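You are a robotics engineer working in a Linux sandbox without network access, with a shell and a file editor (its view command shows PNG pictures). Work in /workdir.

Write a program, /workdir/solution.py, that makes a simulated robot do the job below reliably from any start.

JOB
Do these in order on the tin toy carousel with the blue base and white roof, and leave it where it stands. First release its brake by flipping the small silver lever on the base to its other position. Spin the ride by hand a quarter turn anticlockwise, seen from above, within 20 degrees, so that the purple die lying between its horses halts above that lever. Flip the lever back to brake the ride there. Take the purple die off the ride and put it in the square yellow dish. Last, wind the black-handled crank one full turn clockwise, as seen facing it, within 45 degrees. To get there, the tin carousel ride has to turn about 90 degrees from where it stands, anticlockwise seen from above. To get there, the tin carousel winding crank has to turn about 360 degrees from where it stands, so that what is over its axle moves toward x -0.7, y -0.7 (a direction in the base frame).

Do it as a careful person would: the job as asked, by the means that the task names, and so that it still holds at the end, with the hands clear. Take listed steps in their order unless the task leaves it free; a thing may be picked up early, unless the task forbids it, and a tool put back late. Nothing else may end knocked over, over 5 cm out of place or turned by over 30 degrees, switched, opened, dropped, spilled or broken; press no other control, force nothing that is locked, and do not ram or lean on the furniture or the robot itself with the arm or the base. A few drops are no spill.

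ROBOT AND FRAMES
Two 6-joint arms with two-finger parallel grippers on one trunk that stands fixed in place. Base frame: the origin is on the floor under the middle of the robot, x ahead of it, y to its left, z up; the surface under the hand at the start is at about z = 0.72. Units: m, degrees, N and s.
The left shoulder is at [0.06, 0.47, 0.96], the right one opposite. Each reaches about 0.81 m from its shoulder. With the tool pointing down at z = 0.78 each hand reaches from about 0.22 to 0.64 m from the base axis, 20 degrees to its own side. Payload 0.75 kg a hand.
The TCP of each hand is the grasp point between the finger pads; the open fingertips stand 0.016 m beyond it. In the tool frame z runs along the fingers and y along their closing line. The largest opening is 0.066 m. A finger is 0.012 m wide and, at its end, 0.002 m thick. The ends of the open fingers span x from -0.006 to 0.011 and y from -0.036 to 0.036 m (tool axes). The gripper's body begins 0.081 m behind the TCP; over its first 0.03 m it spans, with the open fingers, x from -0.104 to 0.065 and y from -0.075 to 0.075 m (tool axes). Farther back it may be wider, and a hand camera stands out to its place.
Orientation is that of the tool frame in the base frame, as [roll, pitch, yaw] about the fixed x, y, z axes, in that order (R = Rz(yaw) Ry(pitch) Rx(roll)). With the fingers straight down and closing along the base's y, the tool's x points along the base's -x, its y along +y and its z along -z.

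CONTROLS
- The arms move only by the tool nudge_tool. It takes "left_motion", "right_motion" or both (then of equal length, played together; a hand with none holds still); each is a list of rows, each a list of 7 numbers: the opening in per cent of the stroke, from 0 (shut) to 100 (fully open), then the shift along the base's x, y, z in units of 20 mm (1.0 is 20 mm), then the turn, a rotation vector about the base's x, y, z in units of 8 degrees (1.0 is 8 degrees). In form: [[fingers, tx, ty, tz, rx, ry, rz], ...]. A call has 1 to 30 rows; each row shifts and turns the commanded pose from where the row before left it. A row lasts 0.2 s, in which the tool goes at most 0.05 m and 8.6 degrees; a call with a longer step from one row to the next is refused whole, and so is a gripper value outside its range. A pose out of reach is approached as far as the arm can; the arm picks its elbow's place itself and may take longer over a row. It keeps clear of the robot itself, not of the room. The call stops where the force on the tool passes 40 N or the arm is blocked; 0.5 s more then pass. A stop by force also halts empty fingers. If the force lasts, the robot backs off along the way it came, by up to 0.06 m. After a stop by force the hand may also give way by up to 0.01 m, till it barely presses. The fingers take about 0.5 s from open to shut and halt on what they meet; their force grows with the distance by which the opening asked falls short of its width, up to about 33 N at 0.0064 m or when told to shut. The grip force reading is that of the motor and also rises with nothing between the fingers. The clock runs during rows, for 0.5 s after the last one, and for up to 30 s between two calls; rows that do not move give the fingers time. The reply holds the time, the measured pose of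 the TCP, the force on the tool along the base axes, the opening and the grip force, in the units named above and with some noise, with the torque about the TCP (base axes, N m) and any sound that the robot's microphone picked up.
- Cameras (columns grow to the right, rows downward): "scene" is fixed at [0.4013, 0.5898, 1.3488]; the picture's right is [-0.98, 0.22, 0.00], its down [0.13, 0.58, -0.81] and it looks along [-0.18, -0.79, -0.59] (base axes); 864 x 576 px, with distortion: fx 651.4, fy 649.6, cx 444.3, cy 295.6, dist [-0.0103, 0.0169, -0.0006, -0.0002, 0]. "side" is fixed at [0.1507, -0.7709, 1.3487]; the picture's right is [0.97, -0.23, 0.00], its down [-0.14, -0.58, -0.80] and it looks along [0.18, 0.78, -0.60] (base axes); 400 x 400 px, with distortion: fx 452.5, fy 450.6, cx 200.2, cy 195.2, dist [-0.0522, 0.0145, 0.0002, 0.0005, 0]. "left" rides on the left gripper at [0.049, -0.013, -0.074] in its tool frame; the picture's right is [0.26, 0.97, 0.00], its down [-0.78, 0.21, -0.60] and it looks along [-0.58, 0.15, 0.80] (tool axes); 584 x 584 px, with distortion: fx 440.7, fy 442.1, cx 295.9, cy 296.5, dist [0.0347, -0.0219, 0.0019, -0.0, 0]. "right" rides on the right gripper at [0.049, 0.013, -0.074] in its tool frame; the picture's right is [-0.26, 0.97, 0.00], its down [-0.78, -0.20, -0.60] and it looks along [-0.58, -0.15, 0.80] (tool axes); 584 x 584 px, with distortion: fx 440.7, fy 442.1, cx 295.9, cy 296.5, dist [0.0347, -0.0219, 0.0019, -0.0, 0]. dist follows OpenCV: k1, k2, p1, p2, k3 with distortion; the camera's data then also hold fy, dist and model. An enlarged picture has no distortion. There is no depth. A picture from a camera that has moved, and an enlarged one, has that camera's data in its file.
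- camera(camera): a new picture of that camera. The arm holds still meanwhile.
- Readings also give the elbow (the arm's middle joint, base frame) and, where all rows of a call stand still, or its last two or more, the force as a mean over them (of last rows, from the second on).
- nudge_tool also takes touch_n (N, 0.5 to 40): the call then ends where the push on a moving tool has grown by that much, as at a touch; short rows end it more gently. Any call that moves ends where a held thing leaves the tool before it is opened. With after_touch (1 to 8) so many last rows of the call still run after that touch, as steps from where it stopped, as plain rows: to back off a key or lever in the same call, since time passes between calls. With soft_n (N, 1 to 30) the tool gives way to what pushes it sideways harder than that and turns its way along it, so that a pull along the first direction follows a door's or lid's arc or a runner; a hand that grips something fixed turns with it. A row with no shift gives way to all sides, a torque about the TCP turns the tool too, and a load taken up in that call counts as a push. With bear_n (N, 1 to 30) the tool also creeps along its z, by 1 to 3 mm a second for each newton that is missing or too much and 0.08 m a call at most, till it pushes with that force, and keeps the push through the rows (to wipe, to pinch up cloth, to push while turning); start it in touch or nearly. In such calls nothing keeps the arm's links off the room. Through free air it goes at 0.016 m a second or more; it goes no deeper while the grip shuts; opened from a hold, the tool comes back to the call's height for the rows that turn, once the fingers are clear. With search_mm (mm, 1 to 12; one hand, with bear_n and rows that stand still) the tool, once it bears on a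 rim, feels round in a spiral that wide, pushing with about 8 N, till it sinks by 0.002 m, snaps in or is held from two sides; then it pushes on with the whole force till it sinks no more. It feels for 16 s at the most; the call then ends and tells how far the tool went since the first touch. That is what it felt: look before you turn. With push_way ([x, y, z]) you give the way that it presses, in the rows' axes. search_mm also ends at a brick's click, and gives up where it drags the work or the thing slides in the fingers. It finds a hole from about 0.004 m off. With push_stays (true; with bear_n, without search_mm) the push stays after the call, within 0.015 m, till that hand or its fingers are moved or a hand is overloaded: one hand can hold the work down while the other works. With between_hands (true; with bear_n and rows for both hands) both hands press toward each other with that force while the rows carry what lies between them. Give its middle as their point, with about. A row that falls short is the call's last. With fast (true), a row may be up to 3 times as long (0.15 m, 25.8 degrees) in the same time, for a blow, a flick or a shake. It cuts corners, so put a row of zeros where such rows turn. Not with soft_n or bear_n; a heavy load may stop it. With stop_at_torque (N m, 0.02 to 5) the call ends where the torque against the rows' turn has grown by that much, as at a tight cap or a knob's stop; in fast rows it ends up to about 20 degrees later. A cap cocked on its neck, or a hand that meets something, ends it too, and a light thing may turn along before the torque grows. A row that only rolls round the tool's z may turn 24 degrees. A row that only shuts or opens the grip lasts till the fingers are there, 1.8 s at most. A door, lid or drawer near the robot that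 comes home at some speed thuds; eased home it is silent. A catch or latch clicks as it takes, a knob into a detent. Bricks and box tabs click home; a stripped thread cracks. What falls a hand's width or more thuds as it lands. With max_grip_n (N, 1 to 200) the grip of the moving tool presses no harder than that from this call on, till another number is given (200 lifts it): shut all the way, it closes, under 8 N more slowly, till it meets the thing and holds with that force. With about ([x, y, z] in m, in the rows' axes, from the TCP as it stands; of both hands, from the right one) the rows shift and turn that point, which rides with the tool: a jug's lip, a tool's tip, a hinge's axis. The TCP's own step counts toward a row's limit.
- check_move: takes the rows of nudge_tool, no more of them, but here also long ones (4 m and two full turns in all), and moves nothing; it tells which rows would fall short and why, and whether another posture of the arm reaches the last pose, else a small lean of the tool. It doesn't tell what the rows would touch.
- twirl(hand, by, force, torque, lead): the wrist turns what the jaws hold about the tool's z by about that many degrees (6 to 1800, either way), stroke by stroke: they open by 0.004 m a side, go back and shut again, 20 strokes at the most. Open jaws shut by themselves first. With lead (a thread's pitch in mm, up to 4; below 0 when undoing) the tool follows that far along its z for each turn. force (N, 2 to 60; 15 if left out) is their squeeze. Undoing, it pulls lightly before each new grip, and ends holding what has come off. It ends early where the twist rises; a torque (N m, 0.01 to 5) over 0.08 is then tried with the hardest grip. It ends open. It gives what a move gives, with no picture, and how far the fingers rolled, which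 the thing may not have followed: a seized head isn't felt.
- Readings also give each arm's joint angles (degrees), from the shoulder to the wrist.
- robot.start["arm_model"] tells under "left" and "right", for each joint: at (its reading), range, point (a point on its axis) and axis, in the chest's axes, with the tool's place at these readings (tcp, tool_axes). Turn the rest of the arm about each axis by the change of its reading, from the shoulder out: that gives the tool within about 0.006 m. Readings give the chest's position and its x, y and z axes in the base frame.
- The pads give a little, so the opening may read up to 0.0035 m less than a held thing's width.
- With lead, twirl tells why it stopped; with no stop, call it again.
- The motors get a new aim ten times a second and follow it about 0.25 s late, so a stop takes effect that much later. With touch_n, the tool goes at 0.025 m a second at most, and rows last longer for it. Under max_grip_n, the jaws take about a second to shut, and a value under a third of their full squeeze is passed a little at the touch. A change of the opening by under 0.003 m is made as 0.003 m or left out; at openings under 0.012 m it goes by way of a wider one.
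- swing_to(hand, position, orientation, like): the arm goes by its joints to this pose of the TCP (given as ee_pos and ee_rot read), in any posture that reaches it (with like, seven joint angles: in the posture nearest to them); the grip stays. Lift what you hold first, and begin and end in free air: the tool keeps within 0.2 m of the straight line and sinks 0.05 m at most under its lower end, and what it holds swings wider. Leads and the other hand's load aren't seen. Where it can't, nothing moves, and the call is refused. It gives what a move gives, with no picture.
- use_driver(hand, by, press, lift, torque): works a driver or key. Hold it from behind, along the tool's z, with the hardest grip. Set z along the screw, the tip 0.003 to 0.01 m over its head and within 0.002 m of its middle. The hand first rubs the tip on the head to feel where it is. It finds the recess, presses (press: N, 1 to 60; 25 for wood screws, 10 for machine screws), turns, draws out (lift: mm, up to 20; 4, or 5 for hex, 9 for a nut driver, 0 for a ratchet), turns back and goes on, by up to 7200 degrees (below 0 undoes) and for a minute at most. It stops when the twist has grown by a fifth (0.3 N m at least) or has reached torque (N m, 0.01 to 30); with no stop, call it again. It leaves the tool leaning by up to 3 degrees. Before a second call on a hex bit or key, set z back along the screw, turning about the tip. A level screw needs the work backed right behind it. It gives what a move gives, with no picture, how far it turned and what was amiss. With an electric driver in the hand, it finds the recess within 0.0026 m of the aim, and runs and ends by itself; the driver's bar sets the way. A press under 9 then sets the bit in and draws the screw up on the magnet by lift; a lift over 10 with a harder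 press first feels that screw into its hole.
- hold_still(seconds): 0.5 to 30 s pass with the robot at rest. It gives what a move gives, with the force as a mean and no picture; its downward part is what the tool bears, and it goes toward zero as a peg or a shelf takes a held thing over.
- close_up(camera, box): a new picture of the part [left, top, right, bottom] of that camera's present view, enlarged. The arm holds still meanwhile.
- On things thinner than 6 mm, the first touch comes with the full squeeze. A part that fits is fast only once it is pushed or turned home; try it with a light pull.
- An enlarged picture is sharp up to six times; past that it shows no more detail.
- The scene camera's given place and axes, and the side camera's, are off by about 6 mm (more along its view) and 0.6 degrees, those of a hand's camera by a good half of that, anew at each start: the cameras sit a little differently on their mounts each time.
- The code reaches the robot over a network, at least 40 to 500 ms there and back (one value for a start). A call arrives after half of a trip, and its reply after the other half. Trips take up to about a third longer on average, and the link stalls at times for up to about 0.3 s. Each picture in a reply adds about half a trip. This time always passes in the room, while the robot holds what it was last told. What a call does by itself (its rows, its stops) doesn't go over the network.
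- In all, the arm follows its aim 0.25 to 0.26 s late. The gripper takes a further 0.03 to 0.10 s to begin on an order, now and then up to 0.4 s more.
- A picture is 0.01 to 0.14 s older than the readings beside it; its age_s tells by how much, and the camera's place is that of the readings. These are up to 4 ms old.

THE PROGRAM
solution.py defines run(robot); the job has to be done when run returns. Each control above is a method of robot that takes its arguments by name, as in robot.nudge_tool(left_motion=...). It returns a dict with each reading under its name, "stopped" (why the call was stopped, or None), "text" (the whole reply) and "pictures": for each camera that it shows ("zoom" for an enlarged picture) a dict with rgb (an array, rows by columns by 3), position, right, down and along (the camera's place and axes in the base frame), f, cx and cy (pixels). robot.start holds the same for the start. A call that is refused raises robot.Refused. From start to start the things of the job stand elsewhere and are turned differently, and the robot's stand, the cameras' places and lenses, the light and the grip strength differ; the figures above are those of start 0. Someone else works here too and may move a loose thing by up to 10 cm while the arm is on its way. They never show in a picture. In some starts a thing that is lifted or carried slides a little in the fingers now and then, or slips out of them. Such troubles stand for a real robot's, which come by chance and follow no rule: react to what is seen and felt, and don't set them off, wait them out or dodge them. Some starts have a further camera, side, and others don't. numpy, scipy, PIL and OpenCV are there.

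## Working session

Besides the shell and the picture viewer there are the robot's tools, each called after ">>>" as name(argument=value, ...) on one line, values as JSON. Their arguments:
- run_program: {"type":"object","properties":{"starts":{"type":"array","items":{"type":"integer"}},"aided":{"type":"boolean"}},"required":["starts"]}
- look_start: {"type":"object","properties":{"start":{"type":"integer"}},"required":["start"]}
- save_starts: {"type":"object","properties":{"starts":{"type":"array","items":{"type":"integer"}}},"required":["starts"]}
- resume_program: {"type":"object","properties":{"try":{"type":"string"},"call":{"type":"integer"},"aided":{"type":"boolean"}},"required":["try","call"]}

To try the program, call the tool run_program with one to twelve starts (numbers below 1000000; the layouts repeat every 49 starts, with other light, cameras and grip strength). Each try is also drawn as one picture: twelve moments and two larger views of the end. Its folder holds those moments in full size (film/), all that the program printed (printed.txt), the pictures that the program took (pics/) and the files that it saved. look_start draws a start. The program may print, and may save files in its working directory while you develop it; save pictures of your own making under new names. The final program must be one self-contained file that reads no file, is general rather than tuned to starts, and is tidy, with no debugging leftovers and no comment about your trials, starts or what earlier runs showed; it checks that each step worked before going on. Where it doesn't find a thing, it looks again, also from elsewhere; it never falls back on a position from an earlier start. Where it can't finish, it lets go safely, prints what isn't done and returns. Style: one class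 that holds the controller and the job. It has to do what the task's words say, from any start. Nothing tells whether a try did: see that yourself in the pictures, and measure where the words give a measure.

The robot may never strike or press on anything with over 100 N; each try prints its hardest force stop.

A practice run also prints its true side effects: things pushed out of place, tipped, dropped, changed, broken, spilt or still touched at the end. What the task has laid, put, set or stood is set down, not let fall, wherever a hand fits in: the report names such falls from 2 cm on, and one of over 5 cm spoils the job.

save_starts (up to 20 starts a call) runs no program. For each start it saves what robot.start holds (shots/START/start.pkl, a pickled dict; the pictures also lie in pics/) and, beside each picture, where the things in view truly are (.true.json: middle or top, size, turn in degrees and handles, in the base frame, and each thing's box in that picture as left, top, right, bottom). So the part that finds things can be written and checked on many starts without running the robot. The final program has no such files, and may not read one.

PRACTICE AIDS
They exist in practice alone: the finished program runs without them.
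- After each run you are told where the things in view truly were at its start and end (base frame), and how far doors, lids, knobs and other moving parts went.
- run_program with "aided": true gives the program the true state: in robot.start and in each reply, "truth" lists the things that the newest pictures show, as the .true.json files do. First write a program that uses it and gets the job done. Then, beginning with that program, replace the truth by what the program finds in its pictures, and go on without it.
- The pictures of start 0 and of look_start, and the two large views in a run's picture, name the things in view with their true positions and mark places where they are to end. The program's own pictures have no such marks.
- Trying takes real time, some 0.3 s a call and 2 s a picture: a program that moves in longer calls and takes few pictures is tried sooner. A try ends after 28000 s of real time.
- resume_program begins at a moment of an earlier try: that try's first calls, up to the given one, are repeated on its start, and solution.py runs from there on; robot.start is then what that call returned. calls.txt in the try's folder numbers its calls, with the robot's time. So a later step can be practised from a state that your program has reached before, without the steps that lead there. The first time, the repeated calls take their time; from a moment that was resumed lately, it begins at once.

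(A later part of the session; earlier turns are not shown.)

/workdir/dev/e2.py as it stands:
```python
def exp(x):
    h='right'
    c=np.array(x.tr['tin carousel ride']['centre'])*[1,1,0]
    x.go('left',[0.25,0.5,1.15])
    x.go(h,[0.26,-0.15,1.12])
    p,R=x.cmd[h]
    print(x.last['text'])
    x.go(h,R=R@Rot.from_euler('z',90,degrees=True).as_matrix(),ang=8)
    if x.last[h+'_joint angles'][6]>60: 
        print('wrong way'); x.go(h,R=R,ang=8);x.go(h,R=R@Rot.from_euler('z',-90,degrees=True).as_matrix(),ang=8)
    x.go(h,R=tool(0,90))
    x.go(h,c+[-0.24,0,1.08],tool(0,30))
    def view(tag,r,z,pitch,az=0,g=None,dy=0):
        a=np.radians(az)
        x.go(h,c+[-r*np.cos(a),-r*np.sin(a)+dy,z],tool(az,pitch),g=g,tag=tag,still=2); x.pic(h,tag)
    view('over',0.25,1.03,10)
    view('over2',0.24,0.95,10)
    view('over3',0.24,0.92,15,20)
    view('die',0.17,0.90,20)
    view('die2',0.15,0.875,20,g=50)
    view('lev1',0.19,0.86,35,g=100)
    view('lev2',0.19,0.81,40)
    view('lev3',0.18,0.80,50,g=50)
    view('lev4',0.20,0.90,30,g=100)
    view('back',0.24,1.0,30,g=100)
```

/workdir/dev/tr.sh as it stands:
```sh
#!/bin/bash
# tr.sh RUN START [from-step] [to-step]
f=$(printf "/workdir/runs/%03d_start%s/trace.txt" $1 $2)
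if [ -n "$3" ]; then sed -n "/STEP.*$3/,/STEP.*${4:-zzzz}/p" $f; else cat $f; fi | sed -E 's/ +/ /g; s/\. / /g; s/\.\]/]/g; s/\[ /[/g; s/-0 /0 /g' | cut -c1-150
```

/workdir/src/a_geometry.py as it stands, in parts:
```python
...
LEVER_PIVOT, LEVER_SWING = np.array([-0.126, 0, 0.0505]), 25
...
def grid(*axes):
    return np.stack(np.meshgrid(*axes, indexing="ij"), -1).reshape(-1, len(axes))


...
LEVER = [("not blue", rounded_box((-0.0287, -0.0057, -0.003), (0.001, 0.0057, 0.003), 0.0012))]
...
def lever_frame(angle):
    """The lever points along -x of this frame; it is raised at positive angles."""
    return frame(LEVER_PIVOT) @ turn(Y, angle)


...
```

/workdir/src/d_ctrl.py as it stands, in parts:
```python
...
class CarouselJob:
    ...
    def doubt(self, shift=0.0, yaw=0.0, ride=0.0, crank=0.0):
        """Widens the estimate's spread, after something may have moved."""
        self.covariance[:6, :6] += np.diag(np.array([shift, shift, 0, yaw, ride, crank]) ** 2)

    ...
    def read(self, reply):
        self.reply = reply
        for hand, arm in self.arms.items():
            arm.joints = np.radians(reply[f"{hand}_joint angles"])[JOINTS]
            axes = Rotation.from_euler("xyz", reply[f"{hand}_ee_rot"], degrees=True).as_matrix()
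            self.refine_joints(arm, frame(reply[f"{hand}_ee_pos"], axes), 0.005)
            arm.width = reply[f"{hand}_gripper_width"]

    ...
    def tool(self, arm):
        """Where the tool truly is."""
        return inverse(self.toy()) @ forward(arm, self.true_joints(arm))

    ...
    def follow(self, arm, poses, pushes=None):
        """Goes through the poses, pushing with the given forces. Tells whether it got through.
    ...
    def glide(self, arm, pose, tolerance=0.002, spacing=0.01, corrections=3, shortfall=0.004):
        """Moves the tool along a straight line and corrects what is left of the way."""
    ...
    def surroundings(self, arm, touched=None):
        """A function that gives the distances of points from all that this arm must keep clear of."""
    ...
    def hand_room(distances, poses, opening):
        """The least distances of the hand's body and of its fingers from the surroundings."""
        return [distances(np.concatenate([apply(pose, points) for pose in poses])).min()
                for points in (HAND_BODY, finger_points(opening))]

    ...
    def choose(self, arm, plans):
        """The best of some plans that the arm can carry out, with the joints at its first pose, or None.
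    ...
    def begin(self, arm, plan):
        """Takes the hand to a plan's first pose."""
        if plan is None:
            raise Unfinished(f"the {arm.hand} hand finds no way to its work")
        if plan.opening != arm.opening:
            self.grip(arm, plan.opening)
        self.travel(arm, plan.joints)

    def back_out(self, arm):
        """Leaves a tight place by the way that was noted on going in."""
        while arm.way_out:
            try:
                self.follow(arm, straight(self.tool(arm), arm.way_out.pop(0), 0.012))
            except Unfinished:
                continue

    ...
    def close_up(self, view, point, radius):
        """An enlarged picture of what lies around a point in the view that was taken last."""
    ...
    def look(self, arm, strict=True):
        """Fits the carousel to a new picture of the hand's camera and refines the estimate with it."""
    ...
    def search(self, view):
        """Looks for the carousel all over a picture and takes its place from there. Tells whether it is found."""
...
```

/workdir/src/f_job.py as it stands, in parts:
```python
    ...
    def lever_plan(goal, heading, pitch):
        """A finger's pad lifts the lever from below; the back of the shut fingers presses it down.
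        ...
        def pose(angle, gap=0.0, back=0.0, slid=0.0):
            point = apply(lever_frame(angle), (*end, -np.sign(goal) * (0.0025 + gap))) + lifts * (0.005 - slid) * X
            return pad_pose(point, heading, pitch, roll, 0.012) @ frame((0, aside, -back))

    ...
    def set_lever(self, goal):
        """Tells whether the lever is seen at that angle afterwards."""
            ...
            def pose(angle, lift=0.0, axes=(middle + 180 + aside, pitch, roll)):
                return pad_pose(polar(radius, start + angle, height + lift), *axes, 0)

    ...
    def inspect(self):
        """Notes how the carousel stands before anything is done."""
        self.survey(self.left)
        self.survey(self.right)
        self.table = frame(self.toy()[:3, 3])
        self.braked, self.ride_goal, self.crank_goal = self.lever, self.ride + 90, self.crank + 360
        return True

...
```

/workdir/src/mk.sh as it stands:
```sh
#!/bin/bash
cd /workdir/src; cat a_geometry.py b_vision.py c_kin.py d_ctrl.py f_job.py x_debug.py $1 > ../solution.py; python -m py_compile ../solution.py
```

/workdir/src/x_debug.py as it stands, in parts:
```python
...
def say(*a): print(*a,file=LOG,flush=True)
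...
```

```bash
cd /workdir/src; cat e0.py e1.py e2.py e20.py; cd ../dev; for s in 152 164 166 167 173 180 182; do echo == $s; ./tr.sh 31 $s releasing turning | grep -E 'push [0-9]+ r|plan r 49' | cut -c1-110; done
```

```text
def exp(j): j.run()
def exp(j):
    j.inspect(); print(j.wind_crank()); j.finish()
def exp(j):
    j.wind_crank=lambda: True
    j.run()
def exp(j):
    rng=np.random.default_rng(int(1e4*abs(j.robot.start['right_ee_pos'][0]+j.robot.start['left_ee_pos'][1]+j.robot.start['left_force'][0])))
    j.wind_crank=lambda: True
    j.fixed_cameras=['scene']; done=set()
    def once(k):
        if k in done: return False
        done.add(k); say('INJECT',j.robot.n,k); return True
    fd,pd,fl,rd=j.find_dish,j.pick_die,j.flip_lever,j.read
    def find_dish():
        fd()
        if once('dish'): j.dish=frame(polar(0.07,rng.uniform(0,360)))@j.dish
    def pick_die():
        if once('die'): j.die=turn(Z,rng.choice([-12,12]))@frame(-0.025*X)@j.die
        return pd()
    def flip(goal):
        if goal<0 and once('toy'): j.state[:2]+=polar(0.06,rng.uniform(100,260))[:2]
        fl(goal)
    count=[int(rng.integers(3,8))]
    def read(reply):
        rd(reply)
        for a in j.arms.values():
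            if j.holds_die(a):
                count[0]-=1
                if count[0]<=0 and once('slip'):
                    j.robot.nudge_tool(**{a.hand+'_motion':[[55,0,0,0,0,0,0]]*3+[[0,0,0,0,0,0,0]]*3}); rd(j.robot.log[-1][2]); say('  dropped at',pad_point(j.tool(a),0.005))
    j.find_dish,j.pick_die,j.flip_lever,j.read=find_dish,pick_die,flip,read
    j.run()
== 152
 plan r 49 0.3s [40 26 0.0142 0.0051] merit 2.0 score -3.5 q [68 41 95 58 -30 22]
 push 39 r 2 err [0 -1 -1] F [9 15 -16] w 40.3 g 1 | T lev 2 ride -0.0 crank 0 c [0.57, 0.1] y 0
 push 40 r 4 err [3 -1 -2] F [14 20 -21] w 40.7 g 2 | T lev 3 ride -0.0 crank 0 c [0.57, 0.1] y 0
 push 41 r 6 err [4 -2 -4] F [-1 3 -1] w 40.7 g 2 | T lev 2 ride -0.0 crank 0 c [0.57, 0.1] y 0
 push 42 r 8 err [6 -2 -4] F [12 13 -31] w 41.0 g 3 | T lev 2 ride -0.0 crank 0 c [0.57, 0.1] y 0
 push 43 r 10 err [5 -1 -3] F [0 1 -2] w 41.0 g 3 | T lev 4 ride 0.0 crank 0 c [0.57, 0.1] y 0
 push 44 r 12 err [5 0 -3] F [0 2 -2] w 41.0 g 3 | T lev 5 ride 0.0 crank 0 c [0.57, 0.101] y 0
 push 45 r 14 err [4 1 -2] F [1 4 -3] w 40.3 g 2 | T lev 8 ride 0.0 crank 0 c [0.569, 0.101] y -1
 push 46 r 16 err [5 3 -0] F [0 2 -0] w 40.7 g 2 | T lev 19 ride 0.0 crank 0 c [0.569, 0.102] y -1
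 push 47 r 18 err [6 4 -4] F [0 0 -0] w 40.3 g 1 | T lev 21 ride 0.0 crank 0 c [0.569, 0.102] y -1
 push 48 r 20 err [7 6 -0] F [4 9 -2] w 40.0 g 0 | T lev 50 ride 0.0 crank 0 c [0.569, 0.102] y -2
== 164
 plan r 49 0.0s [55 29 0.017 0.0064] merit 6.1 score 3.2 q [62 29 117 14 -27 62]
 push 34 r 2 err [0 1 -3] F [8 13 -14] w 40.3 g 0 | T lev 1 ride 0.0 crank 0 c [0.52, 0.05] y 0
 push 35 r 4 err [1 1 -3] F [10 14 -16] w 40.6 g 1 | T lev 2 ride 0.0 crank 0 c [0.52, 0.05] y 0
 push 36 r 6 err [2 1 -1] F [11 13 -18] w 41.3 g 2 | T lev 6 ride 0.0 crank 0 c [0.52, 0.05] y 0
 push 37 r 8 err [2 7 11] F [6 9 -13] w 40.9 g 2 | T lev 50 ride 0.0 crank 0 c [0.52, 0.05] y 0
== 166
 plan r 49 0.0s [50 35 0.0167 0.0062] merit 3.6 score 1.3 q [64 15 137 26 -29 50]
 push 35 r 2 err [2 0 -1] F [6 10 -14] w 40.3 g 0 | T lev 1 ride 0.0 crank 0 c [0.47, -0.05] y 0
 push 36 r 4 err [3 -1 -2] F [7 9 -19] w 40.7 g 2 | T lev 2 ride 0.0 crank 0 c [0.47, -0.05] y 0
 push 37 r 6 err [5 -1 -2] F [8 7 -21] w 41.0 g 4 | T lev 5 ride 0.0 crank 0 c [0.47, -0.05] y 0
 push 38 r 8 err [6 0 2] F [6 5 -20] w 41.0 g 4 | T lev 25 ride 0.0 crank 0 c [0.47, -0.05] y 0
 push 39 r 10 err [4 3 2] F [7 9 -25] w 41.4 g 4 | T lev 50 ride 0.0 crank 0 c [0.47, -0.05] y 0
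== 167
 plan r 49 0.0s [55 29 0.017 0.0064] merit 6.1 score 3.9 q [50 28 120 -9 -29 77]
 push 37 r 2 err [1 1 -2] F [12 10 -16] w 40.3 g 1 | T lev 1 ride -0.0 crank 0 c [0.57, 0.0] y 0
 push 38 r 4 err [2 0 -2] F [12 12 -19] w 40.6 g 3 | T lev 2 ride -0.0 crank 0 c [0.57, 0.0] y 0
 push 39 r 6 err [4 -1 -1] F [13 10 -22] w 41.3 g 3 | T lev 6 ride 0.0 crank 0 c [0.57, 0.0] y 0
 push 40 r 8 err [3 3 10] F [9 11 -17] w 40.8 g 2 | T lev 50 ride 0.0 crank 0 c [0.57, 0.0] y 0
== 173
 plan r 49 0.0s [55 29 0.017 0.0064] merit 6.1 score 3.9 q [44 24 129 -17 -34 80]
 push 41 r 2 err [-1 0 -1] F [10 9 -13] w 40.0 g 0 | T lev 1 ride 0.0 crank 0 c [0.57, -0.05] y 0
 push 42 r 4 err [1 -1 -2] F [10 7 -18] w 40.7 g 2 | T lev 3 ride 0.0 crank 0 c [0.57, -0.05] y 0
 push 43 r 6 err [2 1 2] F [9 6 -18] w 40.7 g 2 | T lev 17 ride 0.0 crank 0 c [0.57, -0.05] y 0
 push 44 r 8 err [5 2 6] F [12 11 -22] w 40.7 g 3 | T lev 50 ride -0.0 crank 0 c [0.57, -0.05] y 0
== 180
 plan r 49 0.0s [55 29 0.017 0.0064] merit 6.1 score 3.8 q [44 17 143 -13 -42 76]
 push 37 r 2 err [0 0 -1] F [8 7 -13] w 40.0 g 0 | T lev 1 ride -0.0 crank 0 c [0.52, -0.1] y 0
 push 38 r 4 err [0 0 0] F [6 3 -15] w 40.6 g 2 | T lev 8 ride -0.0 crank 0 c [0.52, -0.1] y 0
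 push 39 r 6 err [3 4 9] F [5 5 -11] w 40.0 g 0 | T lev 50 ride -0.0 crank 0 c [0.52, -0.1] y 0
== 182
 plan r 49 0.0s [55 29 0.017 0.0064] merit 6.1 score 3.8 q [52 21 135 -3 -37 73]
 push 37 r 2 err [1 -1 1] F [8 6 -17] w 40.6 g 1 | T lev 4 ride -0.0 crank 0 c [0.52, -0.05] y 0
 push 38 r 4 err [2 0 3] F [5 6 -18] w 40.7 g 2 | T lev 24 ride -0.0 crank 0 c [0.52, -0.05] y 0
 push 39 r 6 err [4 1 3] F [10 10 -24] w 41.0 g 3 | T lev 50 ride 0.0 crank 0 c [0.52, -0.05] y 0
```

```bash
cd /workdir; cp solution.py /tmp/sol_keep.py; cat > solution.py <<'EOF'
import cv2, numpy as np
def run(robot):
    print({k:v for k,v in robot.start.items() if k.startswith('right')})
    for c in ('right','side','scene'):
        try:
            p=robot.camera(camera=c)['pictures'][c]
        except Exception as e:
            print(c,e); continue
        cv2.imwrite('x_%s.png'%c,p['rgb'][:,:,::-1])
        pt=np.array([0.52-0.145,0.05,0.77])-p['position']
        u=np.array([pt@np.array(p['right']),pt@np.array(p['down'])])/(pt@np.array(p['along']))*p['f']+[p['cx'],p['cy']]
        if c!='right':
            z=robot.close_up(camera=c,box=[int(u[0]-60),int(u[1]-60),int(u[0]+60),int(u[1]+60)])['pictures']['zoom']
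            cv2.imwrite('z_%s.png'%c,z['rgb'][:,:,::-1])
EOF
sed -n 40,50p runs/031_start184/calls.txt | cut -c1-200
```

```text
40 54.0 s nudge_tool
41 55.1 s nudge_tool
42 56.3 s nudge_tool
43 57.5 s nudge_tool
44 58.7 s nudge_tool
45 59.9 s nudge_tool
46 60.9 s nudge_tool
47 62.3 s nudge_tool
48 63.5 s nudge_tool
49 65.3 s nudge_tool
50 67.1 s nudge_tool
```

>>> resume_program(try="031_start184", call=43, aided=true)

```text
start 184: the program ran to its end; ended at 58 s after 5 calls; force stops 0; side effects: carousel is still touched; carousel brake is still touched; picture: runs/032_start184/film.png
truly, at the start (base frame, m): tin carousel brake lever middle [0.38, 0.051, 0.763], turned to -0.0 degrees (shut 0.0, open 50.0); tin carousel ride middle [0.52, 0.05, 0.95], turned to -0.0 degrees (shut 0.0, open 360.0); game die middle [0.503, 0.08, 0.843], turned -42.0 degrees; finished badge dish middle [0.548, -0.294, 0.732], turned 129.0 degrees; tin carousel winding crank middle [0.404, 0.166, 0.744], turned to 0.0 degrees (shut 0.0, open 360.0); tin carousel middle [0.52, 0.05, 0.773], turned -135.0 degrees
truly, at the end (base frame, m): tin carousel brake lever middle [0.379, 0.051, 0.765], turned to 7.4 degrees (shut 0.0, open 50.0); tin carousel ride middle [0.52, 0.05, 0.95], turned to 0.0 degrees (shut 0.0, open 360.0); game die middle [0.503, 0.08, 0.843], turned -42.0 degrees; finished badge dish middle [0.548, -0.294, 0.732], turned 129.0 degrees; tin carousel winding crank middle [0.404, 0.166, 0.744], turned to -0.0 degrees (shut 0.0, open 360.0); tin carousel middle [0.52, 0.05, 0.773], turned -135.0 degrees; toy truck middle [0.78, 0.12, 0.837], turned 8.0 degrees; toy van middle [0.78, 0.245, 0.839], turned -7.0 degrees; toy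 car middle [0.78, -0.005, 0.835], turned 4.0 degrees; toy car middle [0.78, 0.37, 0.835], turned 6.0 degrees; toy van middle [0.78, -0.13, 0.839], turned 8.0 degrees
truly, parts that move: tin carousel brake lever turns from 0 (shut) to 50 (open) degrees: -0 at the start, -0 to 7.4 on the way, 7.4 at the end; tin carousel ride turns from 0 (shut) to 360 (open) degrees: -0 at the start, -0 to -0 on the way, 0 at the end; tin carousel winding crank turns from 0 (shut) to 360 (open) degrees: 0 at the start, 0 to 0 on the way, -0 at the end
{'right_ee_pos': [0.3863, 0.0516, 0.7868], 'right_ee_rot': [118.2, 20.3, 147.5], 'right_force': [9.0, 10.4, -30.3], 'right_mean force': [9.06, 11.4, -29.61], 'right_ft_torque': [-0.25, 0.23, 0.1], 'right_gripper_width': 0.0413, 'right_grip_force': 4.2, 'right_joint angles': [62.4, 47.9, 0.0, 95.6, -151.1, 29.5, -131.5], 'right_elbow': [0.182, -0.2369, 1.1172], "right joints allow a turn about the tool's z of": [300.0, -40.0]}
```

```bash
cd /workdir/runs/032_start184; ls . pics; python -c "
import cv2,numpy as np,glob
ims=[cv2.resize(cv2.imread(f),(584,584)) for f in ['x_right.png','z_side.png','z_scene.png'] if glob.glob(f)]
cv2.imwrite('/workdir/dev/o.png',np.hstack(ims))"
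```

```text
.:
calls.txt
film
film.png
pics
printed.txt
solution.py
x_right.png
x_scene.png
x_side.png
z_scene.png
z_side.png

pics:
054_right.json
054_right.png
055_side.json
055_side.png
056_zoom.json
056_zoom.png
058_scene.json
058_scene.png
059_zoom.json
059_zoom.png
```

View /workdir/dev/o.png

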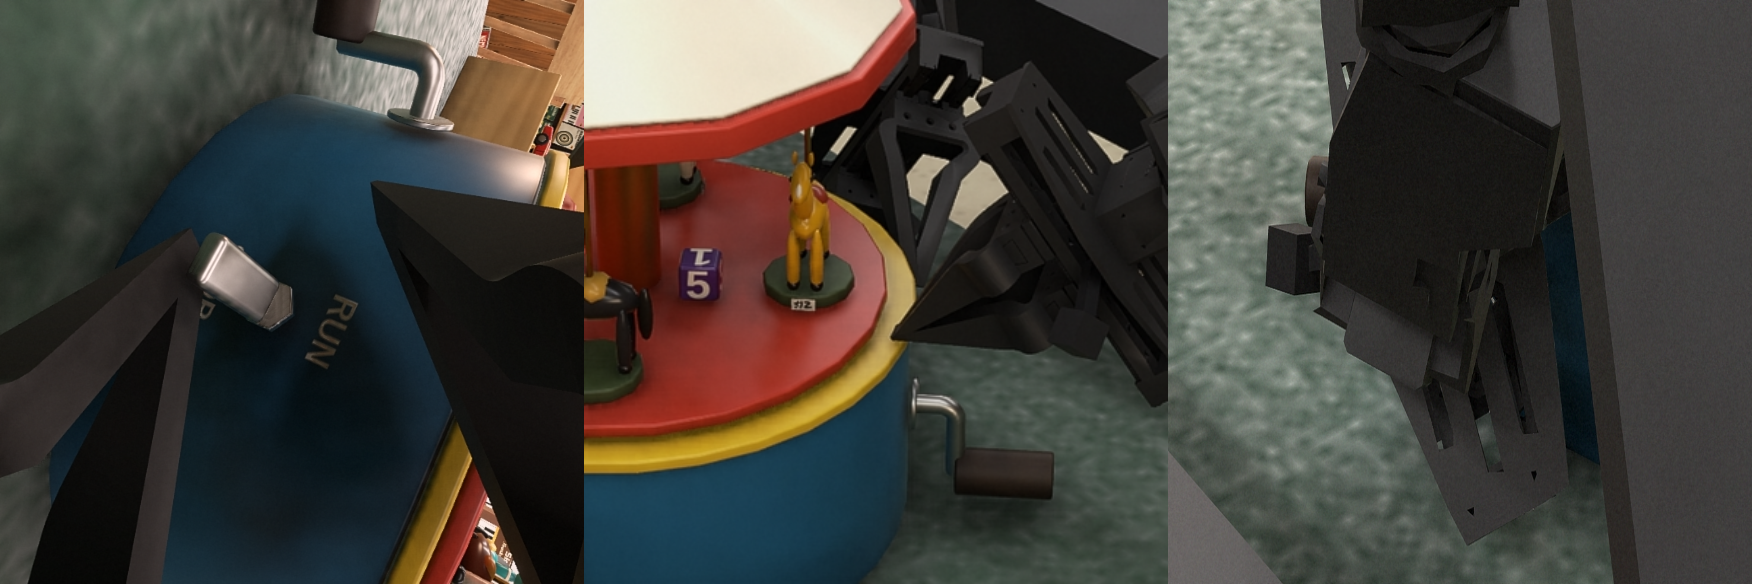

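```bash
cd /workdir/src; cat > e21.py <<'EOF'
def exp(j):
    def flip_lever(goal):
        self=j
        arm, way = self.right, np.sign(goal)
        distances, plans = self.surroundings(arm, LEVER), []
        for heading, pitch in grid(range(35, 70, 5), range(23, 42, 3)):
            plan = self.lever_plan(goal, heading, pitch)
            body, tips = self.hand_room(distances, plan.poses, plan.opening)
            slant = -plan.poses[2][:3, 2] @ lever_frame(-LEVER_SWING)[:3, 2]
            plan.merit = min(body, 0.016) + min(tips, 0.008) - 0.025 * slant
            plan.name = (heading, pitch, body, tips)  # DEV
            plans.append(plan)
        plan = self.choose(arm, plans)
        self.begin(arm, plan)
        self.look(arm)
        arm.way_out = plan.poses[1::-1]
        self.glide(arm, plan.poses[1], 0.003)
        self.look(arm, strict=False)
        self.glide(arm, plan.poses[2], spacing=0.006)
        drag=np.zeros(3)
        for push in range(2, 32, 2):
            angle = np.degrees(np.arcsin(np.clip((self.tool(arm) - plan.pose(0))[2, 3] / 0.025, -1, 1)))
            if angle * way > 15 or "click" in self.reply.get("heard", ""):
                break
            angle = np.clip(angle + 10 * way, -20, 20)
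            normal = way * lever_frame(min(angle * way, 0) * way)[:3, 2]
            slid=min(0.008, 0.001 * push)
            if goal>0 and j.variant==2: drag=-0.7*push*X
            if goal>0 and j.variant==3: slid=0
            target=plan.pose(angle, slid=slid)
            self.follow(arm, [target], [push * normal+drag])
            if goal>0 and j.variant==1: drag=np.clip(drag+700*(target-self.tool(arm))[:3,3]*(1,1,0),-12,12)
        self.lever = goal
        arm.way_out = [plan.pose(goal, 0.007, 0, 0.008), plan.pose(goal, 0.007, 0.04, 0.008), plan.poses[0]]
        self.back_out(arm)
        self.doubt(0.003, 1.5)
    j.flip_lever=flip_lever
    j.inspect()
    for j.variant in (1,2,3):
        say('VARIANT',j.variant)
        j.set_lever(25); j.set_lever(-25)
EOF
./mk.sh e21.py
```

```text
(no output)
```

>>> run_program(starts=[184,152], aided=true)

```text
start 184: the program ran to its end; ended at 297 s after 199 calls; force stops 2, the hardest at 40 N; side effects: none; picture: runs/033_start184/film.png
truly, at the start (base frame, m): tin carousel brake lever middle [0.38, 0.051, 0.763], turned to -0.0 degrees (shut 0.0, open 50.0); tin carousel ride middle [0.52, 0.05, 0.95], turned to -0.0 degrees (shut 0.0, open 360.0); game die middle [0.503, 0.08, 0.843], turned -42.0 degrees; finished badge dish middle [0.548, -0.294, 0.732], turned 129.0 degrees; tin carousel winding crank middle [0.404, 0.166, 0.744], turned to 0.0 degrees (shut 0.0, open 360.0); tin carousel middle [0.52, 0.05, 0.773], turned -135.0 degrees
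truly, at the end (base frame, m): tin carousel brake lever middle [0.38, 0.053, 0.763], turned to -0.0 degrees (shut 0.0, open 50.0); tin carousel ride middle [0.52, 0.051, 0.95], turned to -0.1 degrees (shut 0.0, open 360.0); game die middle [0.504, 0.081, 0.843], turned -43.0 degrees; finished badge dish middle [0.548, -0.294, 0.732], turned 129.0 degrees; tin carousel winding crank middle [0.405, 0.167, 0.744], turned to -0.0 degrees (shut 0.0, open 360.0); tin carousel middle [0.52, 0.051, 0.773], turned -135.0 degrees
truly, parts that move: tin carousel brake lever turns from 0 (shut) to 50 (open) degrees: -0 at the start, -0 to 50 on the way, -0 at the end; tin carousel ride turns from 0 (shut) to 360 (open) degrees: -0 at the start, -0.1 to -0 on the way, -0.1 at the end; tin carousel winding crank turns from 0 (shut) to 360 (open) degrees: 0 at the start, 0 to 0 on the way, -0 at the end
cpu 28

start 152: the program ran to its end; ended at 234 s after 172 calls; force stops 2, the hardest at 40 N; side effects: none; picture: runs/033_start152/film.png
truly, at the start (base frame, m): tin carousel brake lever middle [0.43, 0.101, 0.763], turned to -0.0 degrees (shut 0.0, open 50.0); tin carousel ride middle [0.57, 0.1, 0.95], turned to 0.0 degrees (shut 0.0, open 360.0); game die middle [0.552, 0.152, 0.843], turned 170.0 degrees; finished badge dish middle [0.457, -0.269, 0.732], turned 174.0 degrees; tin carousel winding crank middle [0.454, 0.216, 0.744], turned to -0.0 degrees (shut 0.0, open 360.0); tin carousel middle [0.57, 0.1, 0.773], turned -135.0 degrees
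truly, at the end (base frame, m): tin carousel brake lever middle [0.431, 0.107, 0.763], turned to -0.0 degrees (shut 0.0, open 50.0); tin carousel ride middle [0.571, 0.103, 0.95], turned to -0.2 degrees (shut 0.0, open 360.0); game die middle [0.554, 0.155, 0.843], turned 169.0 degrees; finished badge dish middle [0.457, -0.269, 0.732], turned 174.0 degrees; tin carousel winding crank middle [0.458, 0.221, 0.744], turned to 0.0 degrees (shut 0.0, open 360.0); tin carousel middle [0.571, 0.103, 0.773], turned -136.0 degrees
truly, parts that move: tin carousel brake lever turns from 0 (shut) to 50 (open) degrees: -0 at the start, -0 to 50 on the way, -0 at the end; tin carousel ride turns from 0 (shut) to 360 (open) degrees: 0 at the start, -0.2 to 0 on the way, -0.2 at the end; tin carousel winding crank turns from 0 (shut) to 360 (open) degrees: -0 at the start, -0 to -0 on the way, 0 at the end
cpu 21
```

```bash
cd /workdir/dev; for s in 184 152; do echo == $s; ./tr.sh 33 $s | grep -E 'VARIANT|push [0-9]+ r|plan r 49|STOPPED' | cut -c1-110; done
```

```text
== 184
VARIANT 1
 plan r 49 0.0s [50 29 0.0191 0.0059] merit 5.0 score 2.6 q [64 30 115 -151 28 -131]
 push 37 r 2 err [-1 -1 -1] F [9 12 -10] w 40.0 g 0 | T lev 0 ride 0.0 crank 0 c [0.52, 0.05] y 0
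 push 38 r 4 err [2 -1 -3] F [9 14 -16] w 40.6 g 2 | T lev 1 ride 0.0 crank 0 c [0.52, 0.05] y 0
 push 39 r 6 err [4 -1 -3] F [11 10 -18] w 41.0 g 4 | T lev 3 ride 0.0 crank 0 c [0.52, 0.05] y 0
 push 40 r 9 err [-7 12 17] F [3 6 -9] w 40.0 g 0 | T lev 50 ride 0.0 crank 0 c [0.52, 0.05] y 0
 plan r 49 0.0s [60 26 0.014 0.0093] merit 7.4 score 5.0 q [57 26 118 -4 -28 79]
 push 63 r 2 err [1 0 -0] F [-1 -4 8] w 0.0 g 24 | T lev 38 ride 0.0 crank 0 c [0.52, 0.05] y 0
 push 64 r 4 err [-5 -3 -11] F [-2 2 7] w 0.0 g 24 | T lev 0 ride -0.0 crank 0 c [0.52, 0.05] y 0
VARIANT 2
 plan r 49 0.0s [55 29 0.017 0.0064] merit 6.1 score 2.6 q [61 29 116 12 -27 64]
 push 92 r 3 err [-2 1 -2] F [8 12 -14] w 40.0 g 0 | T lev 1 ride -0.0 crank 0 c [0.52, 0.05] y 0
 push 93 r 5 err [-3 0 -2] F [12 13 -17] w 40.6 g 2 | T lev 2 ride -0.0 crank 0 c [0.52, 0.05] y 0
 push 94 r 8 err [-1 0 -3] F [14 12 -18] w 40.6 g 4 | T lev 4 ride -0.0 crank 0 c [0.52, 0.05] y 0
 push 95 r 11 err [-10 12 17] F [3 6 -8] w 40.0 g 0 | T lev 50 ride -0.0 crank 0 c [0.52, 0.05] y 0
 plan r 49 0.0s [60 26 0.014 0.0093] merit 7.4 score 5.0 q [57 26 118 -5 -28 79]
 push 119 r 2 err [3 -1 3] F [4 2 9] w 0.0 g 26 | T lev 46 ride -0.0 crank 0 c [0.52, 0.05] y 0
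 push 120 r 4 err [-3 -3 -13] F [2 1 4] w 0.0 g 26 | T lev 0 ride -0.0 crank 0 c [0.52, 0.05] y 0
VARIANT 3
 plan r 49 0.0s [55 26 0.0141 0.0062] merit 4.9 score 2.6 q [61 31 117 10 -32 67]
 push 152 r 2 err [2 0 -0] F [8 10 -15] w 40.3 g 2 | T lev 1 ride -0.1 crank 0 c [0.52, 0.05] y 0
 push 153 r 4 err [1 -1 -2] F [11 13 -18] w 40.6 g 2 | T lev 2 ride -0.1 crank 0 c [0.52, 0.05] y 0
 push 154 r 6 err [1 -1 -2] F [8 13 -22] w 41.0 g 3 | T lev 5 ride -0.1 crank 0 c [0.52, 0.05] y 0
 push 155 r 8 err [1 -1 -4] F [3 7 -26] w 41.0 g 3 | T lev 5 ride -0.1 crank 0 c [0.52, 0.05] y 0
 push 156 r 10 err [1 -1 -4] F [5 1 -25] w 40.6 g 3 | T lev 6 ride -0.1 crank 0 c [0.52, 0.05] y 0
 push 157 r 12 err [2 0 -1] F [6 8 -29] w 40.6 g 3 | T lev 14 ride -0.1 crank 0 c [0.52, 0.05] y 0
 push 158 r 14 err [3 2 -3] F [6 6 -36] w 40.6 g 2 | T lev 20 ride -0.1 crank 0 c [0.52, 0.05] y 0
 STOPPED 159 stopped in row 3 (right hand): the force on the tool passed its limit at 40 N (the readings are f
 push 159 r 16 err [3 2 -4] F [1 1 -1] w 40.3 g 1 | T lev 21 ride -0.1 crank 0 c [0.52, 0.05] y 0
 STOPPED 160 stopped in row 5 (right hand): the force on the tool passed its limit at 40 N (the readings are f
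 push 160 r 18 err [6 6 -1] F [1 0 -2] w 40.6 g 2 | T lev 50 ride -0.1 crank 0 c [0.52, 0.051] y -1
 plan r 49 0.0s [60 26 0.014 0.0093] merit 7.4 score 5.0 q [58 26 118 -3 -28 78]
 push 189 r 2 err [2 -1 4] F [1 -1 9] w 0.0 g 26 | T lev 47 ride -0.1 crank 0 c [0.52, 0.051] y 0
 push 190 r 4 err [-3 -2 -5] F [-2 -4 7] w 0.0 g 26 | T lev 28 ride -0.1 crank 0 c [0.52, 0.051] y 0
 push 191 r 6 err [-6 -2 -9] F [-2 -2 7] w 0.0 g 26 | T lev 0 ride -0.1 crank 0 c [0.52, 0.051] y 0
== 152
VARIANT 1
 plan r 49 0.3s [40 26 0.0142 0.0051] merit 2.0 score -3.4 q [68 41 96 58 -30 22]
 push 39 r 2 err [2 -1 -1] F [11 16 -17] w 40.3 g 1 | T lev 1 ride -0.0 crank 0 c [0.57, 0.1] y 0
 push 40 r 4 err [3 -2 -2] F [13 19 -21] w 40.7 g 2 | T lev 3 ride -0.0 crank 0 c [0.57, 0.1] y 0
 push 41 r 8 err [1 -1 -5] F [17 20 -26] w 41.0 g 3 | T lev 3 ride -0.0 crank 0 c [0.57, 0.1] y 0
 push 42 r 10 err [-4 4 -3] F [13 17 -24] w 41.0 g 3 | T lev 13 ride -0.0 crank 0 c [0.57, 0.1] y 0
 push 43 r 10 err [-1 14 37] F [4 7 -9] w 40.0 g 0 | T lev 0 ride -0.0 crank 0 c [0.57, 0.1] y 0
VARIANT 2
 plan r 49 0.3s [35 29 0.0204 0.005 ] merit 2.4 score -3.8 q [70 42 89 78 -31 -2]
 push 77 r 3 err [-3 1 -3] F [11 18 -15] w 40.3 g 1 | T lev 1 ride -0.0 crank 0 c [0.57, 0.1] y 0
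 push 78 r 6 err [-2 1 -2] F [11 14 -18] w 40.7 g 2 | T lev 2 ride -0.0 crank 0 c [0.57, 0.1] y 0
 push 79 r 8 err [-1 1 -3] F [15 22 -22] w 40.7 g 2 | T lev 2 ride -0.0 crank 0 c [0.57, 0.1] y 0
 STOPPED 80 stopped in row 3 (right hand): the force on the tool passed its limit at 40 N (the readings are fr
 push 80 r 11 err [-10 8 0] F [-4 0 3] w 40.0 g 0 | T lev 0 ride -0.0 crank 0 c [0.57, 0.1] y 0
 push 81 r 13 err [-6 18 41] F [-1 -2 -8] w 40.0 g 0 | T lev 0 ride -0.0 crank 0 c [0.57, 0.1] y 0
VARIANT 3
 plan r 49 0.3s [35 29 0.0204 0.005 ] merit 2.4 score -3.8 q [70 42 89 78 -31 -2]
 push 123 r 2 err [-5 1 -2] F [10 18 -17] w 40.3 g 1 | T lev 1 ride -0.0 crank 0 c [0.57, 0.1] y 0
 push 124 r 4 err [-4 1 -3] F [5 12 -17] w 41.0 g 2 | T lev 2 ride -0.0 crank 0 c [0.57, 0.1] y 0
 push 125 r 6 err [-4 1 -3] F [5 12 -20] w 41.4 g 3 | T lev 2 ride -0.0 crank 0 c [0.57, 0.1] y 0
 push 126 r 8 err [-4 1 -3] F [7 14 -22] w 41.4 g 4 | T lev 2 ride -0.0 crank 0 c [0.57, 0.1] y 0
 push 127 r 10 err [-3 1 -3] F [8 17 -26] w 41.4 g 4 | T lev 2 ride -0.0 crank 0 c [0.57, 0.1] y 0
 push 128 r 12 err [-3 2 -3] F [7 15 -28] w 42.5 g 6 | T lev 3 ride -0.0 crank 0 c [0.57, 0.1] y 0
 push 129 r 14 err [-3 2 -4] F [3 4 -27] w 41.8 g 5 | T lev 3 ride -0.0 crank 0 c [0.57, 0.1] y 0
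 push 130 r 16 err [-3 2 -3] F [2 4 -29] w 42.1 g 5 | T lev 3 ride -0.0 crank 0 c [0.57, 0.1] y 0
 STOPPED 131 stopped in row 3 (right hand): the arm was blocked; the commanded pose is now the measured one
 push 131 r 18 err [-2 3 -0] F [1 2 -2] w 40.3 g 1 | T lev 13 ride -0.0 crank 0 c [0.57, 0.1] y 0
 STOPPED 132 stopped in row 6 (right hand): the force on the tool passed its limit at 40 N (the readings are f
 push 132 r 20 err [2 9 6] F [2 5 -2] w 40.7 g 2 | T lev 50 ride -0.2 crank 0 c [0.571, 0.103] y -2
 plan r 49 0.3s [40 26 0.0148 0.008 ] merit 5.6 score -0.4 q [69 38 93 68 -29 12]
 push 161 r 2 err [-2 -1 -3] F [3 5 6] w 0.0 g 21 | T lev 29 ride -0.2 crank 0 c [0.571, 0.103] y -2
 push 162 r 4 err [-6 -1 -10] F [-6 -11 10] w 0.0 g 21 | T lev 0 ride -0.2 crank 0 c [0.571, 0.103] y -2
```

```bash
cd /workdir/src; python - <<'EOF'
s=open('e21.py').read()
a=s.index("            slid=min(0.008"); b=s.index("        self.lever = goal")
s=s[:a]+'''            slid=min(0.005, 0.0007 * push)
            target=plan.pose(angle, slid=slid)
            extra=-0.4*push*Y*(goal>0)*(j.variant in (5,6))
            self.follow(arm, [target], [push * normal+drag+extra])
            err=(target-self.tool(arm))[:3,3]
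            if goal>0: drag=np.clip(drag+(500 if j.variant<6 else 900)*err*(1,1,0),-10,0)
'''+s[b:]
s=s.replace("(1,2,3)","(4,5,6)")
open('e21.py','w').write(s)
EOF
./mk.sh e21.py
cat > ../dev/t51.sh <<'EOF'
#!/bin/bash
for d in /workdir/runs/$(printf %03d $1)_start*; do echo == ${d##*start}; python - $d/trace.txt <<'PY'
import sys,re
out=''
for l in open(sys.argv[1]):
    if l.startswith('VARIANT'): print(out); out='V'+l.split()[1]
    m=re.search(r'plan r 49 \S+ \[\s*([\d.]+)\s+([\d.]+)',l)
    if m: out+=' |h%s p%s:'%(m[1].rstrip('.'),m[2].rstrip('.'))
    if 'STOPPED' in l: out+=' S'
    m=re.search(r'push \d+ r (\d+) err \[\s*(\S+)\s+(\S+)\s+(\S+?)\s*\].* w ([\d.]+).*T lev (\S+)',l)
    if m and float(m[5])>30: out+=' %d,%d>%s'%(float(m[2]),float(m[3]),m[6])
print(out)
PY
done
EOF
chmod +x ../dev/t51.sh
```

```text
(no output)
```

>>> run_program(starts=[184,152,5,166], aided=true)

```text
start 184: the program ran to its end; ended at 297 s after 201 calls; force stops 1, the hardest at 40 N; side effects: none; picture: runs/034_start184/film.png
truly, at the start (base frame, m): tin carousel brake lever middle [0.38, 0.051, 0.763], turned to -0.0 degrees (shut 0.0, open 50.0); tin carousel ride middle [0.52, 0.05, 0.95], turned to -0.0 degrees (shut 0.0, open 360.0); game die middle [0.503, 0.08, 0.843], turned -42.0 degrees; finished badge dish middle [0.548, -0.294, 0.732], turned 129.0 degrees; tin carousel winding crank middle [0.404, 0.166, 0.744], turned to 0.0 degrees (shut 0.0, open 360.0); tin carousel middle [0.52, 0.05, 0.773], turned -135.0 degrees
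truly, at the end (base frame, m): tin carousel brake lever middle [0.379, 0.05, 0.763], turned to -0.0 degrees (shut 0.0, open 50.0); tin carousel ride middle [0.519, 0.049, 0.95], turned to -0.3 degrees (shut 0.0, open 360.0); game die middle [0.502, 0.079, 0.843], turned -42.0 degrees; finished badge dish middle [0.548, -0.294, 0.732], turned 129.0 degrees; tin carousel winding crank middle [0.402, 0.165, 0.744], turned to -0.0 degrees (shut 0.0, open 360.0); tin carousel middle [0.519, 0.049, 0.773], turned -135.0 degrees
truly, parts that move: tin carousel brake lever turns from 0 (shut) to 50 (open) degrees: -0 at the start, -0 to 50 on the way, -0 at the end; tin carousel ride turns from 0 (shut) to 360 (open) degrees: -0 at the start, -0.3 to -0 on the way, -0.3 at the end; tin carousel winding crank turns from 0 (shut) to 360 (open) degrees: 0 at the start, 0 to 0 on the way, -0 at the end
cpu 28

start 152: the program ran to its end; ended at 292 s after 213 calls; force stops 25, the hardest at 40 N; side effects: none; picture: runs/034_start152/film.png
truly, at the start (base frame, m): tin carousel brake lever middle [0.43, 0.101, 0.763], turned to -0.0 degrees (shut 0.0, open 50.0); tin carousel ride middle [0.57, 0.1, 0.95], turned to 0.0 degrees (shut 0.0, open 360.0); game die middle [0.552, 0.152, 0.843], turned 170.0 degrees; finished badge dish middle [0.457, -0.269, 0.732], turned 174.0 degrees; tin carousel winding crank middle [0.454, 0.216, 0.744], turned to -0.0 degrees (shut 0.0, open 360.0); tin carousel middle [0.57, 0.1, 0.773], turned -135.0 degrees
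truly, at the end (base frame, m): tin carousel brake lever middle [0.429, 0.119, 0.763], turned to 0.2 degrees (shut 0.0, open 50.0); tin carousel ride middle [0.568, 0.107, 0.95], turned to 0.0 degrees (shut 0.0, open 360.0); game die middle [0.554, 0.16, 0.843], turned 166.0 degrees; finished badge dish middle [0.457, -0.269, 0.732], turned 174.0 degrees; tin carousel winding crank middle [0.461, 0.231, 0.744], turned to 0.0 degrees (shut 0.0, open 360.0); tin carousel middle [0.568, 0.107, 0.773], turned -139.0 degrees
truly, parts that move: tin carousel brake lever turns from 0 (shut) to 50 (open) degrees: -0 at the start, -0 to 50 on the way, 0.2 at the end; tin carousel ride turns from 0 (shut) to 360 (open) degrees: 0 at the start, 0 to 0 on the way, 0 at the end; tin carousel winding crank turns from 0 (shut) to 360 (open) degrees: -0 at the start, -0 to -0 on the way, 0 at the end
cpu 25

start 5: the program ran to its end; ended at 296 s after 217 calls; force stops 7, the hardest at 40 N; side effects: none; picture: runs/034_start5/film.png
truly, at the start (base frame, m): tin carousel brake lever middle [0.43, 0.101, 0.763], turned to -0.0 degrees (shut 0.0, open 50.0); tin carousel ride middle [0.57, 0.1, 0.95], turned to 0.0 degrees (shut 0.0, open 360.0); game die middle [0.552, 0.152, 0.843], turned 170.0 degrees; finished badge dish middle [0.457, -0.269, 0.732], turned 174.0 degrees; tin carousel winding crank middle [0.454, 0.216, 0.744], turned to -0.0 degrees (shut 0.0, open 360.0); tin carousel middle [0.57, 0.1, 0.773], turned -135.0 degrees
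truly, at the end (base frame, m): tin carousel brake lever middle [0.429, 0.104, 0.763], turned to -0.0 degrees (shut 0.0, open 50.0); tin carousel ride middle [0.569, 0.101, 0.95], turned to -0.1 degrees (shut 0.0, open 360.0); game die middle [0.552, 0.153, 0.843], turned 170.0 degrees; finished badge dish middle [0.457, -0.269, 0.732], turned 174.0 degrees; tin carousel winding crank middle [0.454, 0.219, 0.744], turned to 0.0 degrees (shut 0.0, open 360.0); tin carousel middle [0.569, 0.101, 0.773], turned -136.0 degrees
truly, parts that move: tin carousel brake lever turns from 0 (shut) to 50 (open) degrees: -0 at the start, -0 to 50 on the way, -0 at the end; tin carousel ride turns from 0 (shut) to 360 (open) degrees: 0 at the start, -0.1 to 0 on the way, -0.1 at the end; tin carousel winding crank turns from 0 (shut) to 360 (open) degrees: -0 at the start, -0 to -0 on the way, 0 at the end
cpu 27

start 166: the program ran to its end; ended at 308 s after 196 calls; force stops 0; side effects: none; picture: runs/034_start166/film.png
truly, at the start (base frame, m): tin carousel brake lever middle [0.33, -0.049, 0.763], turned to -0.0 degrees (shut 0.0, open 50.0); tin carousel ride middle [0.47, -0.05, 0.95], turned to -0.0 degrees (shut 0.0, open 360.0); game die middle [0.487, -0.014, 0.843], turned -163.0 degrees; finished badge dish middle [0.427, -0.382, 0.732], turned -18.0 degrees; tin carousel winding crank middle [0.354, 0.066, 0.744], turned to 0.0 degrees (shut 0.0, open 360.0); tin carousel middle [0.47, -0.05, 0.773], turned -135.0 degrees
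truly, at the end (base frame, m): tin carousel brake lever middle [0.33, -0.049, 0.763], turned to -0.0 degrees (shut 0.0, open 50.0); tin carousel ride middle [0.47, -0.05, 0.95], turned to -0.0 degrees (shut 0.0, open 360.0); game die middle [0.487, -0.014, 0.843], turned -163.0 degrees; finished badge dish middle [0.427, -0.382, 0.732], turned -18.0 degrees; tin carousel winding crank middle [0.354, 0.066, 0.744], turned to 0.0 degrees (shut 0.0, open 360.0); tin carousel middle [0.47, -0.05, 0.773], turned -135.0 degrees
truly, parts that move: tin carousel brake lever turns from 0 (shut) to 50 (open) degrees: -0 at the start, -0 to 50 on the way, -0 at the end; tin carousel ride turns from 0 (shut) to 360 (open) degrees: -0 at the start, -0 to -0 on the way, -0 at the end; tin carousel winding crank turns from 0 (shut) to 360 (open) degrees: 0 at the start, 0 to 0 on the way, 0 at the end
cpu 32
```

```bash
cd /workdir/dev; ./t51.sh 34
```

```text
== 152

V4 |h40 p26: 1,0>1 3,-1>2 3,-1>2 2,-1>2 1,0>3 S -2,1>5 S -3,5>8 S -1,6>20 S 2,6>22 S 6,3>18 S 6,4>19 S 6,3>19 S 5,8>50 |h40 p26:
V5 |h40 p26: -1,2>1 0,1>1 2,0>2 2,-1>2 S 1,0>1 1,0>3 1,2>6 S 2,4>14 S 5,3>15 S 6,1>10 S 5,2>12 S 6,2>11 S 6,2>12 S 6,1>13 S 7,1>13 |h40 p26:
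V6 |h40 p29: -1,0>1 0,-1>2 2,-2>2 S 1,-1>1 0,1>6 0,1>7 S 0,2>7 S 2,1>6 S 2,1>8 S 3,0>6 S 3,1>7 S 3,1>10 S 4,1>9 S 6,1>13 S 7,1>19
== 166

V4 |h50 p35: 1,0>0 2,0>2 3,-1>5 1,2>24 0,5>50 |h60 p26:
V5 |h55 p32: -1,0>1 1,-2>2 2,-2>5 2,-1>19 2,0>50 |h60 p26:
V6 |h55 p32: 0,-1>-0 1,-1>0 2,-1>2 1,-2>7 0,-1>18 1,2>50 |h60 p26:
== 184

V4 |h50 p29: -1,0>-0 1,0>0 3,0>2 3,0>3 0,3>23 0,6>50 |h60 p26:
V5 |h55 p29: -2,0>1 0,-1>1 2,-1>2 2,-1>4 2,-1>5 2,-1>7 2,-1>8 1,0>8 1,0>9 0,1>15 S 0,2>15 2,6>50 S |h60 p26:
V6 |h55 p29: -2,-1>0 0,-2>1 1,-2>5 2,-1>20 2,1>50 |h60 p26:
== 5

V4 |h40 p26: -1,1>-0 1,0>1 2,0>5 3,0>9 S 2,0>9 2,4>24 S 1,4>22 S 2,4>50 |h35 p26:
V5 |h35 p29: -2,-1>1 1,-1>1 1,-2>4 2,-2>4 2,-2>5 2,-2>5 2,-2>5 1,-1>9 S 1,-2>8 S 2,5>50 |h35 p26:
V6 |h35 p29: 0,-1>0 1,-2>1 3,-2>5 3,-2>7 1,-1>9 -7,3>19 8,-3>18 S 3,-2>18 S -1,6>50 |h40 p26:
```

```bash
cd /workdir; cat > solution.py <<'EOF'
import cv2, numpy as np
def run(robot):
    def show(r):
        t={x['name']:x for x in r.get('truth',[])}
        print(r['right_ee_pos'],r['right_ee_rot'],r['right_force'],r['right_gripper_width'],r['left_force'],t.get('tin carousel brake lever',{}).get('now'),t.get('tin carousel',{}).get('centre'))
    show(robot.start)
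    show(robot.nudge_tool(left_motion=[[0,-0.2,0.2,1.0,0,0,0]]*4+[[0,0,0,0,0,0,0]]*2))
    show(robot.nudge_tool(left_motion=[[0,-1,2,1.0,0,0,0]]*4+[[0,0,0,0,0,0,0]]*2))
    for c in ('right','scene'):
        p=robot.camera(camera=c)['pictures'][c]
        cv2.imwrite('x_%s.png'%c,p['rgb'][:,:,::-1])
        pt=np.array([0.52-0.145,0.05,0.78])-p['position']
        u=np.array([pt@np.array(p['right']),pt@np.array(p['down'])])/(pt@np.array(p['along']))*p['f']+[p['cx'],p['cy']]
        if c!='right':
            z=robot.close_up(camera=c,box=[int(u[0]-60),int(u[1]-60),int(u[0]+60),int(u[1]+60)])['pictures']['zoom']
            cv2.imwrite('z_%s.png'%c,z['rgb'][:,:,::-1])
EOF
ls src/old; head -30 src/e4.py | cut -c1-170
```

```text
b_vision.py
c_kin.py
d_ctrl.py
f_job.py
x_debug.py
def exp(j):
    c=j.robot.tr['tin carousel ride']['centre']; j.state[:2]=c[:2]
    R,L=j.arms['right'],j.arms['left']
    for a in (L,R): j.sync(a,j.PARK); j.show(a,'park')
    SA=[70,30,95,-60,60,110]
    j.swing(R,j.ik(R,j.at([-.26,0,.34],0,65,180),SA),j.ik(R,j.at([-.25,0,.22],0,52,180),SA)); j.show(R,'A1'); j.look(R)
    T=j.at([-.2,0,.12],0,46,180); print(j.glide(R,T,.02)); j.show(R,'A4',T); j.look(R)
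    def hold(angle,back=0): return j.at(apply(lever_frame(angle),[-.021,0,0]),0,46,180)@frame([-.003,0,-.006-back])
    j.grip(R,.03)
    T=hold(-25,.03); print(j.glide(R,T)); j.show(R,'pre',T); j.look(R)
    T=hold(-25); print(j.glide(R,T,.005)); j.show(R,'at',T); j.look(R)
    j.zoom('scene',apply(j.toy(),LEVER_PIVOT),.1)
    j.grip(R,0); j.show(R,'shut',T)
    z0=j.tool(R)[2,3]
    for k in range(1,16):
        G=frame([0,0,.004*k])@T
        j.follow(R,[solve(R,G,j.true_joints(R))],free=False); j.show(R,'up%d'%k,T); j.peek('right')
        if j.robot.tr['tin carousel brake lever']['now']>47: break
    j.zoom('scene',apply(j.toy(),LEVER_PIVOT),.1)
    j.follow(R,[j.true_joints(R)],free=False); j.send(R,[R.joints]); j.grip(R,.03); j.show(R,'open',T)
    j.lever=25
    T=hold(25,.05); print(j.glide(R,T)); j.show(R,'back',T); j.look(R)
```

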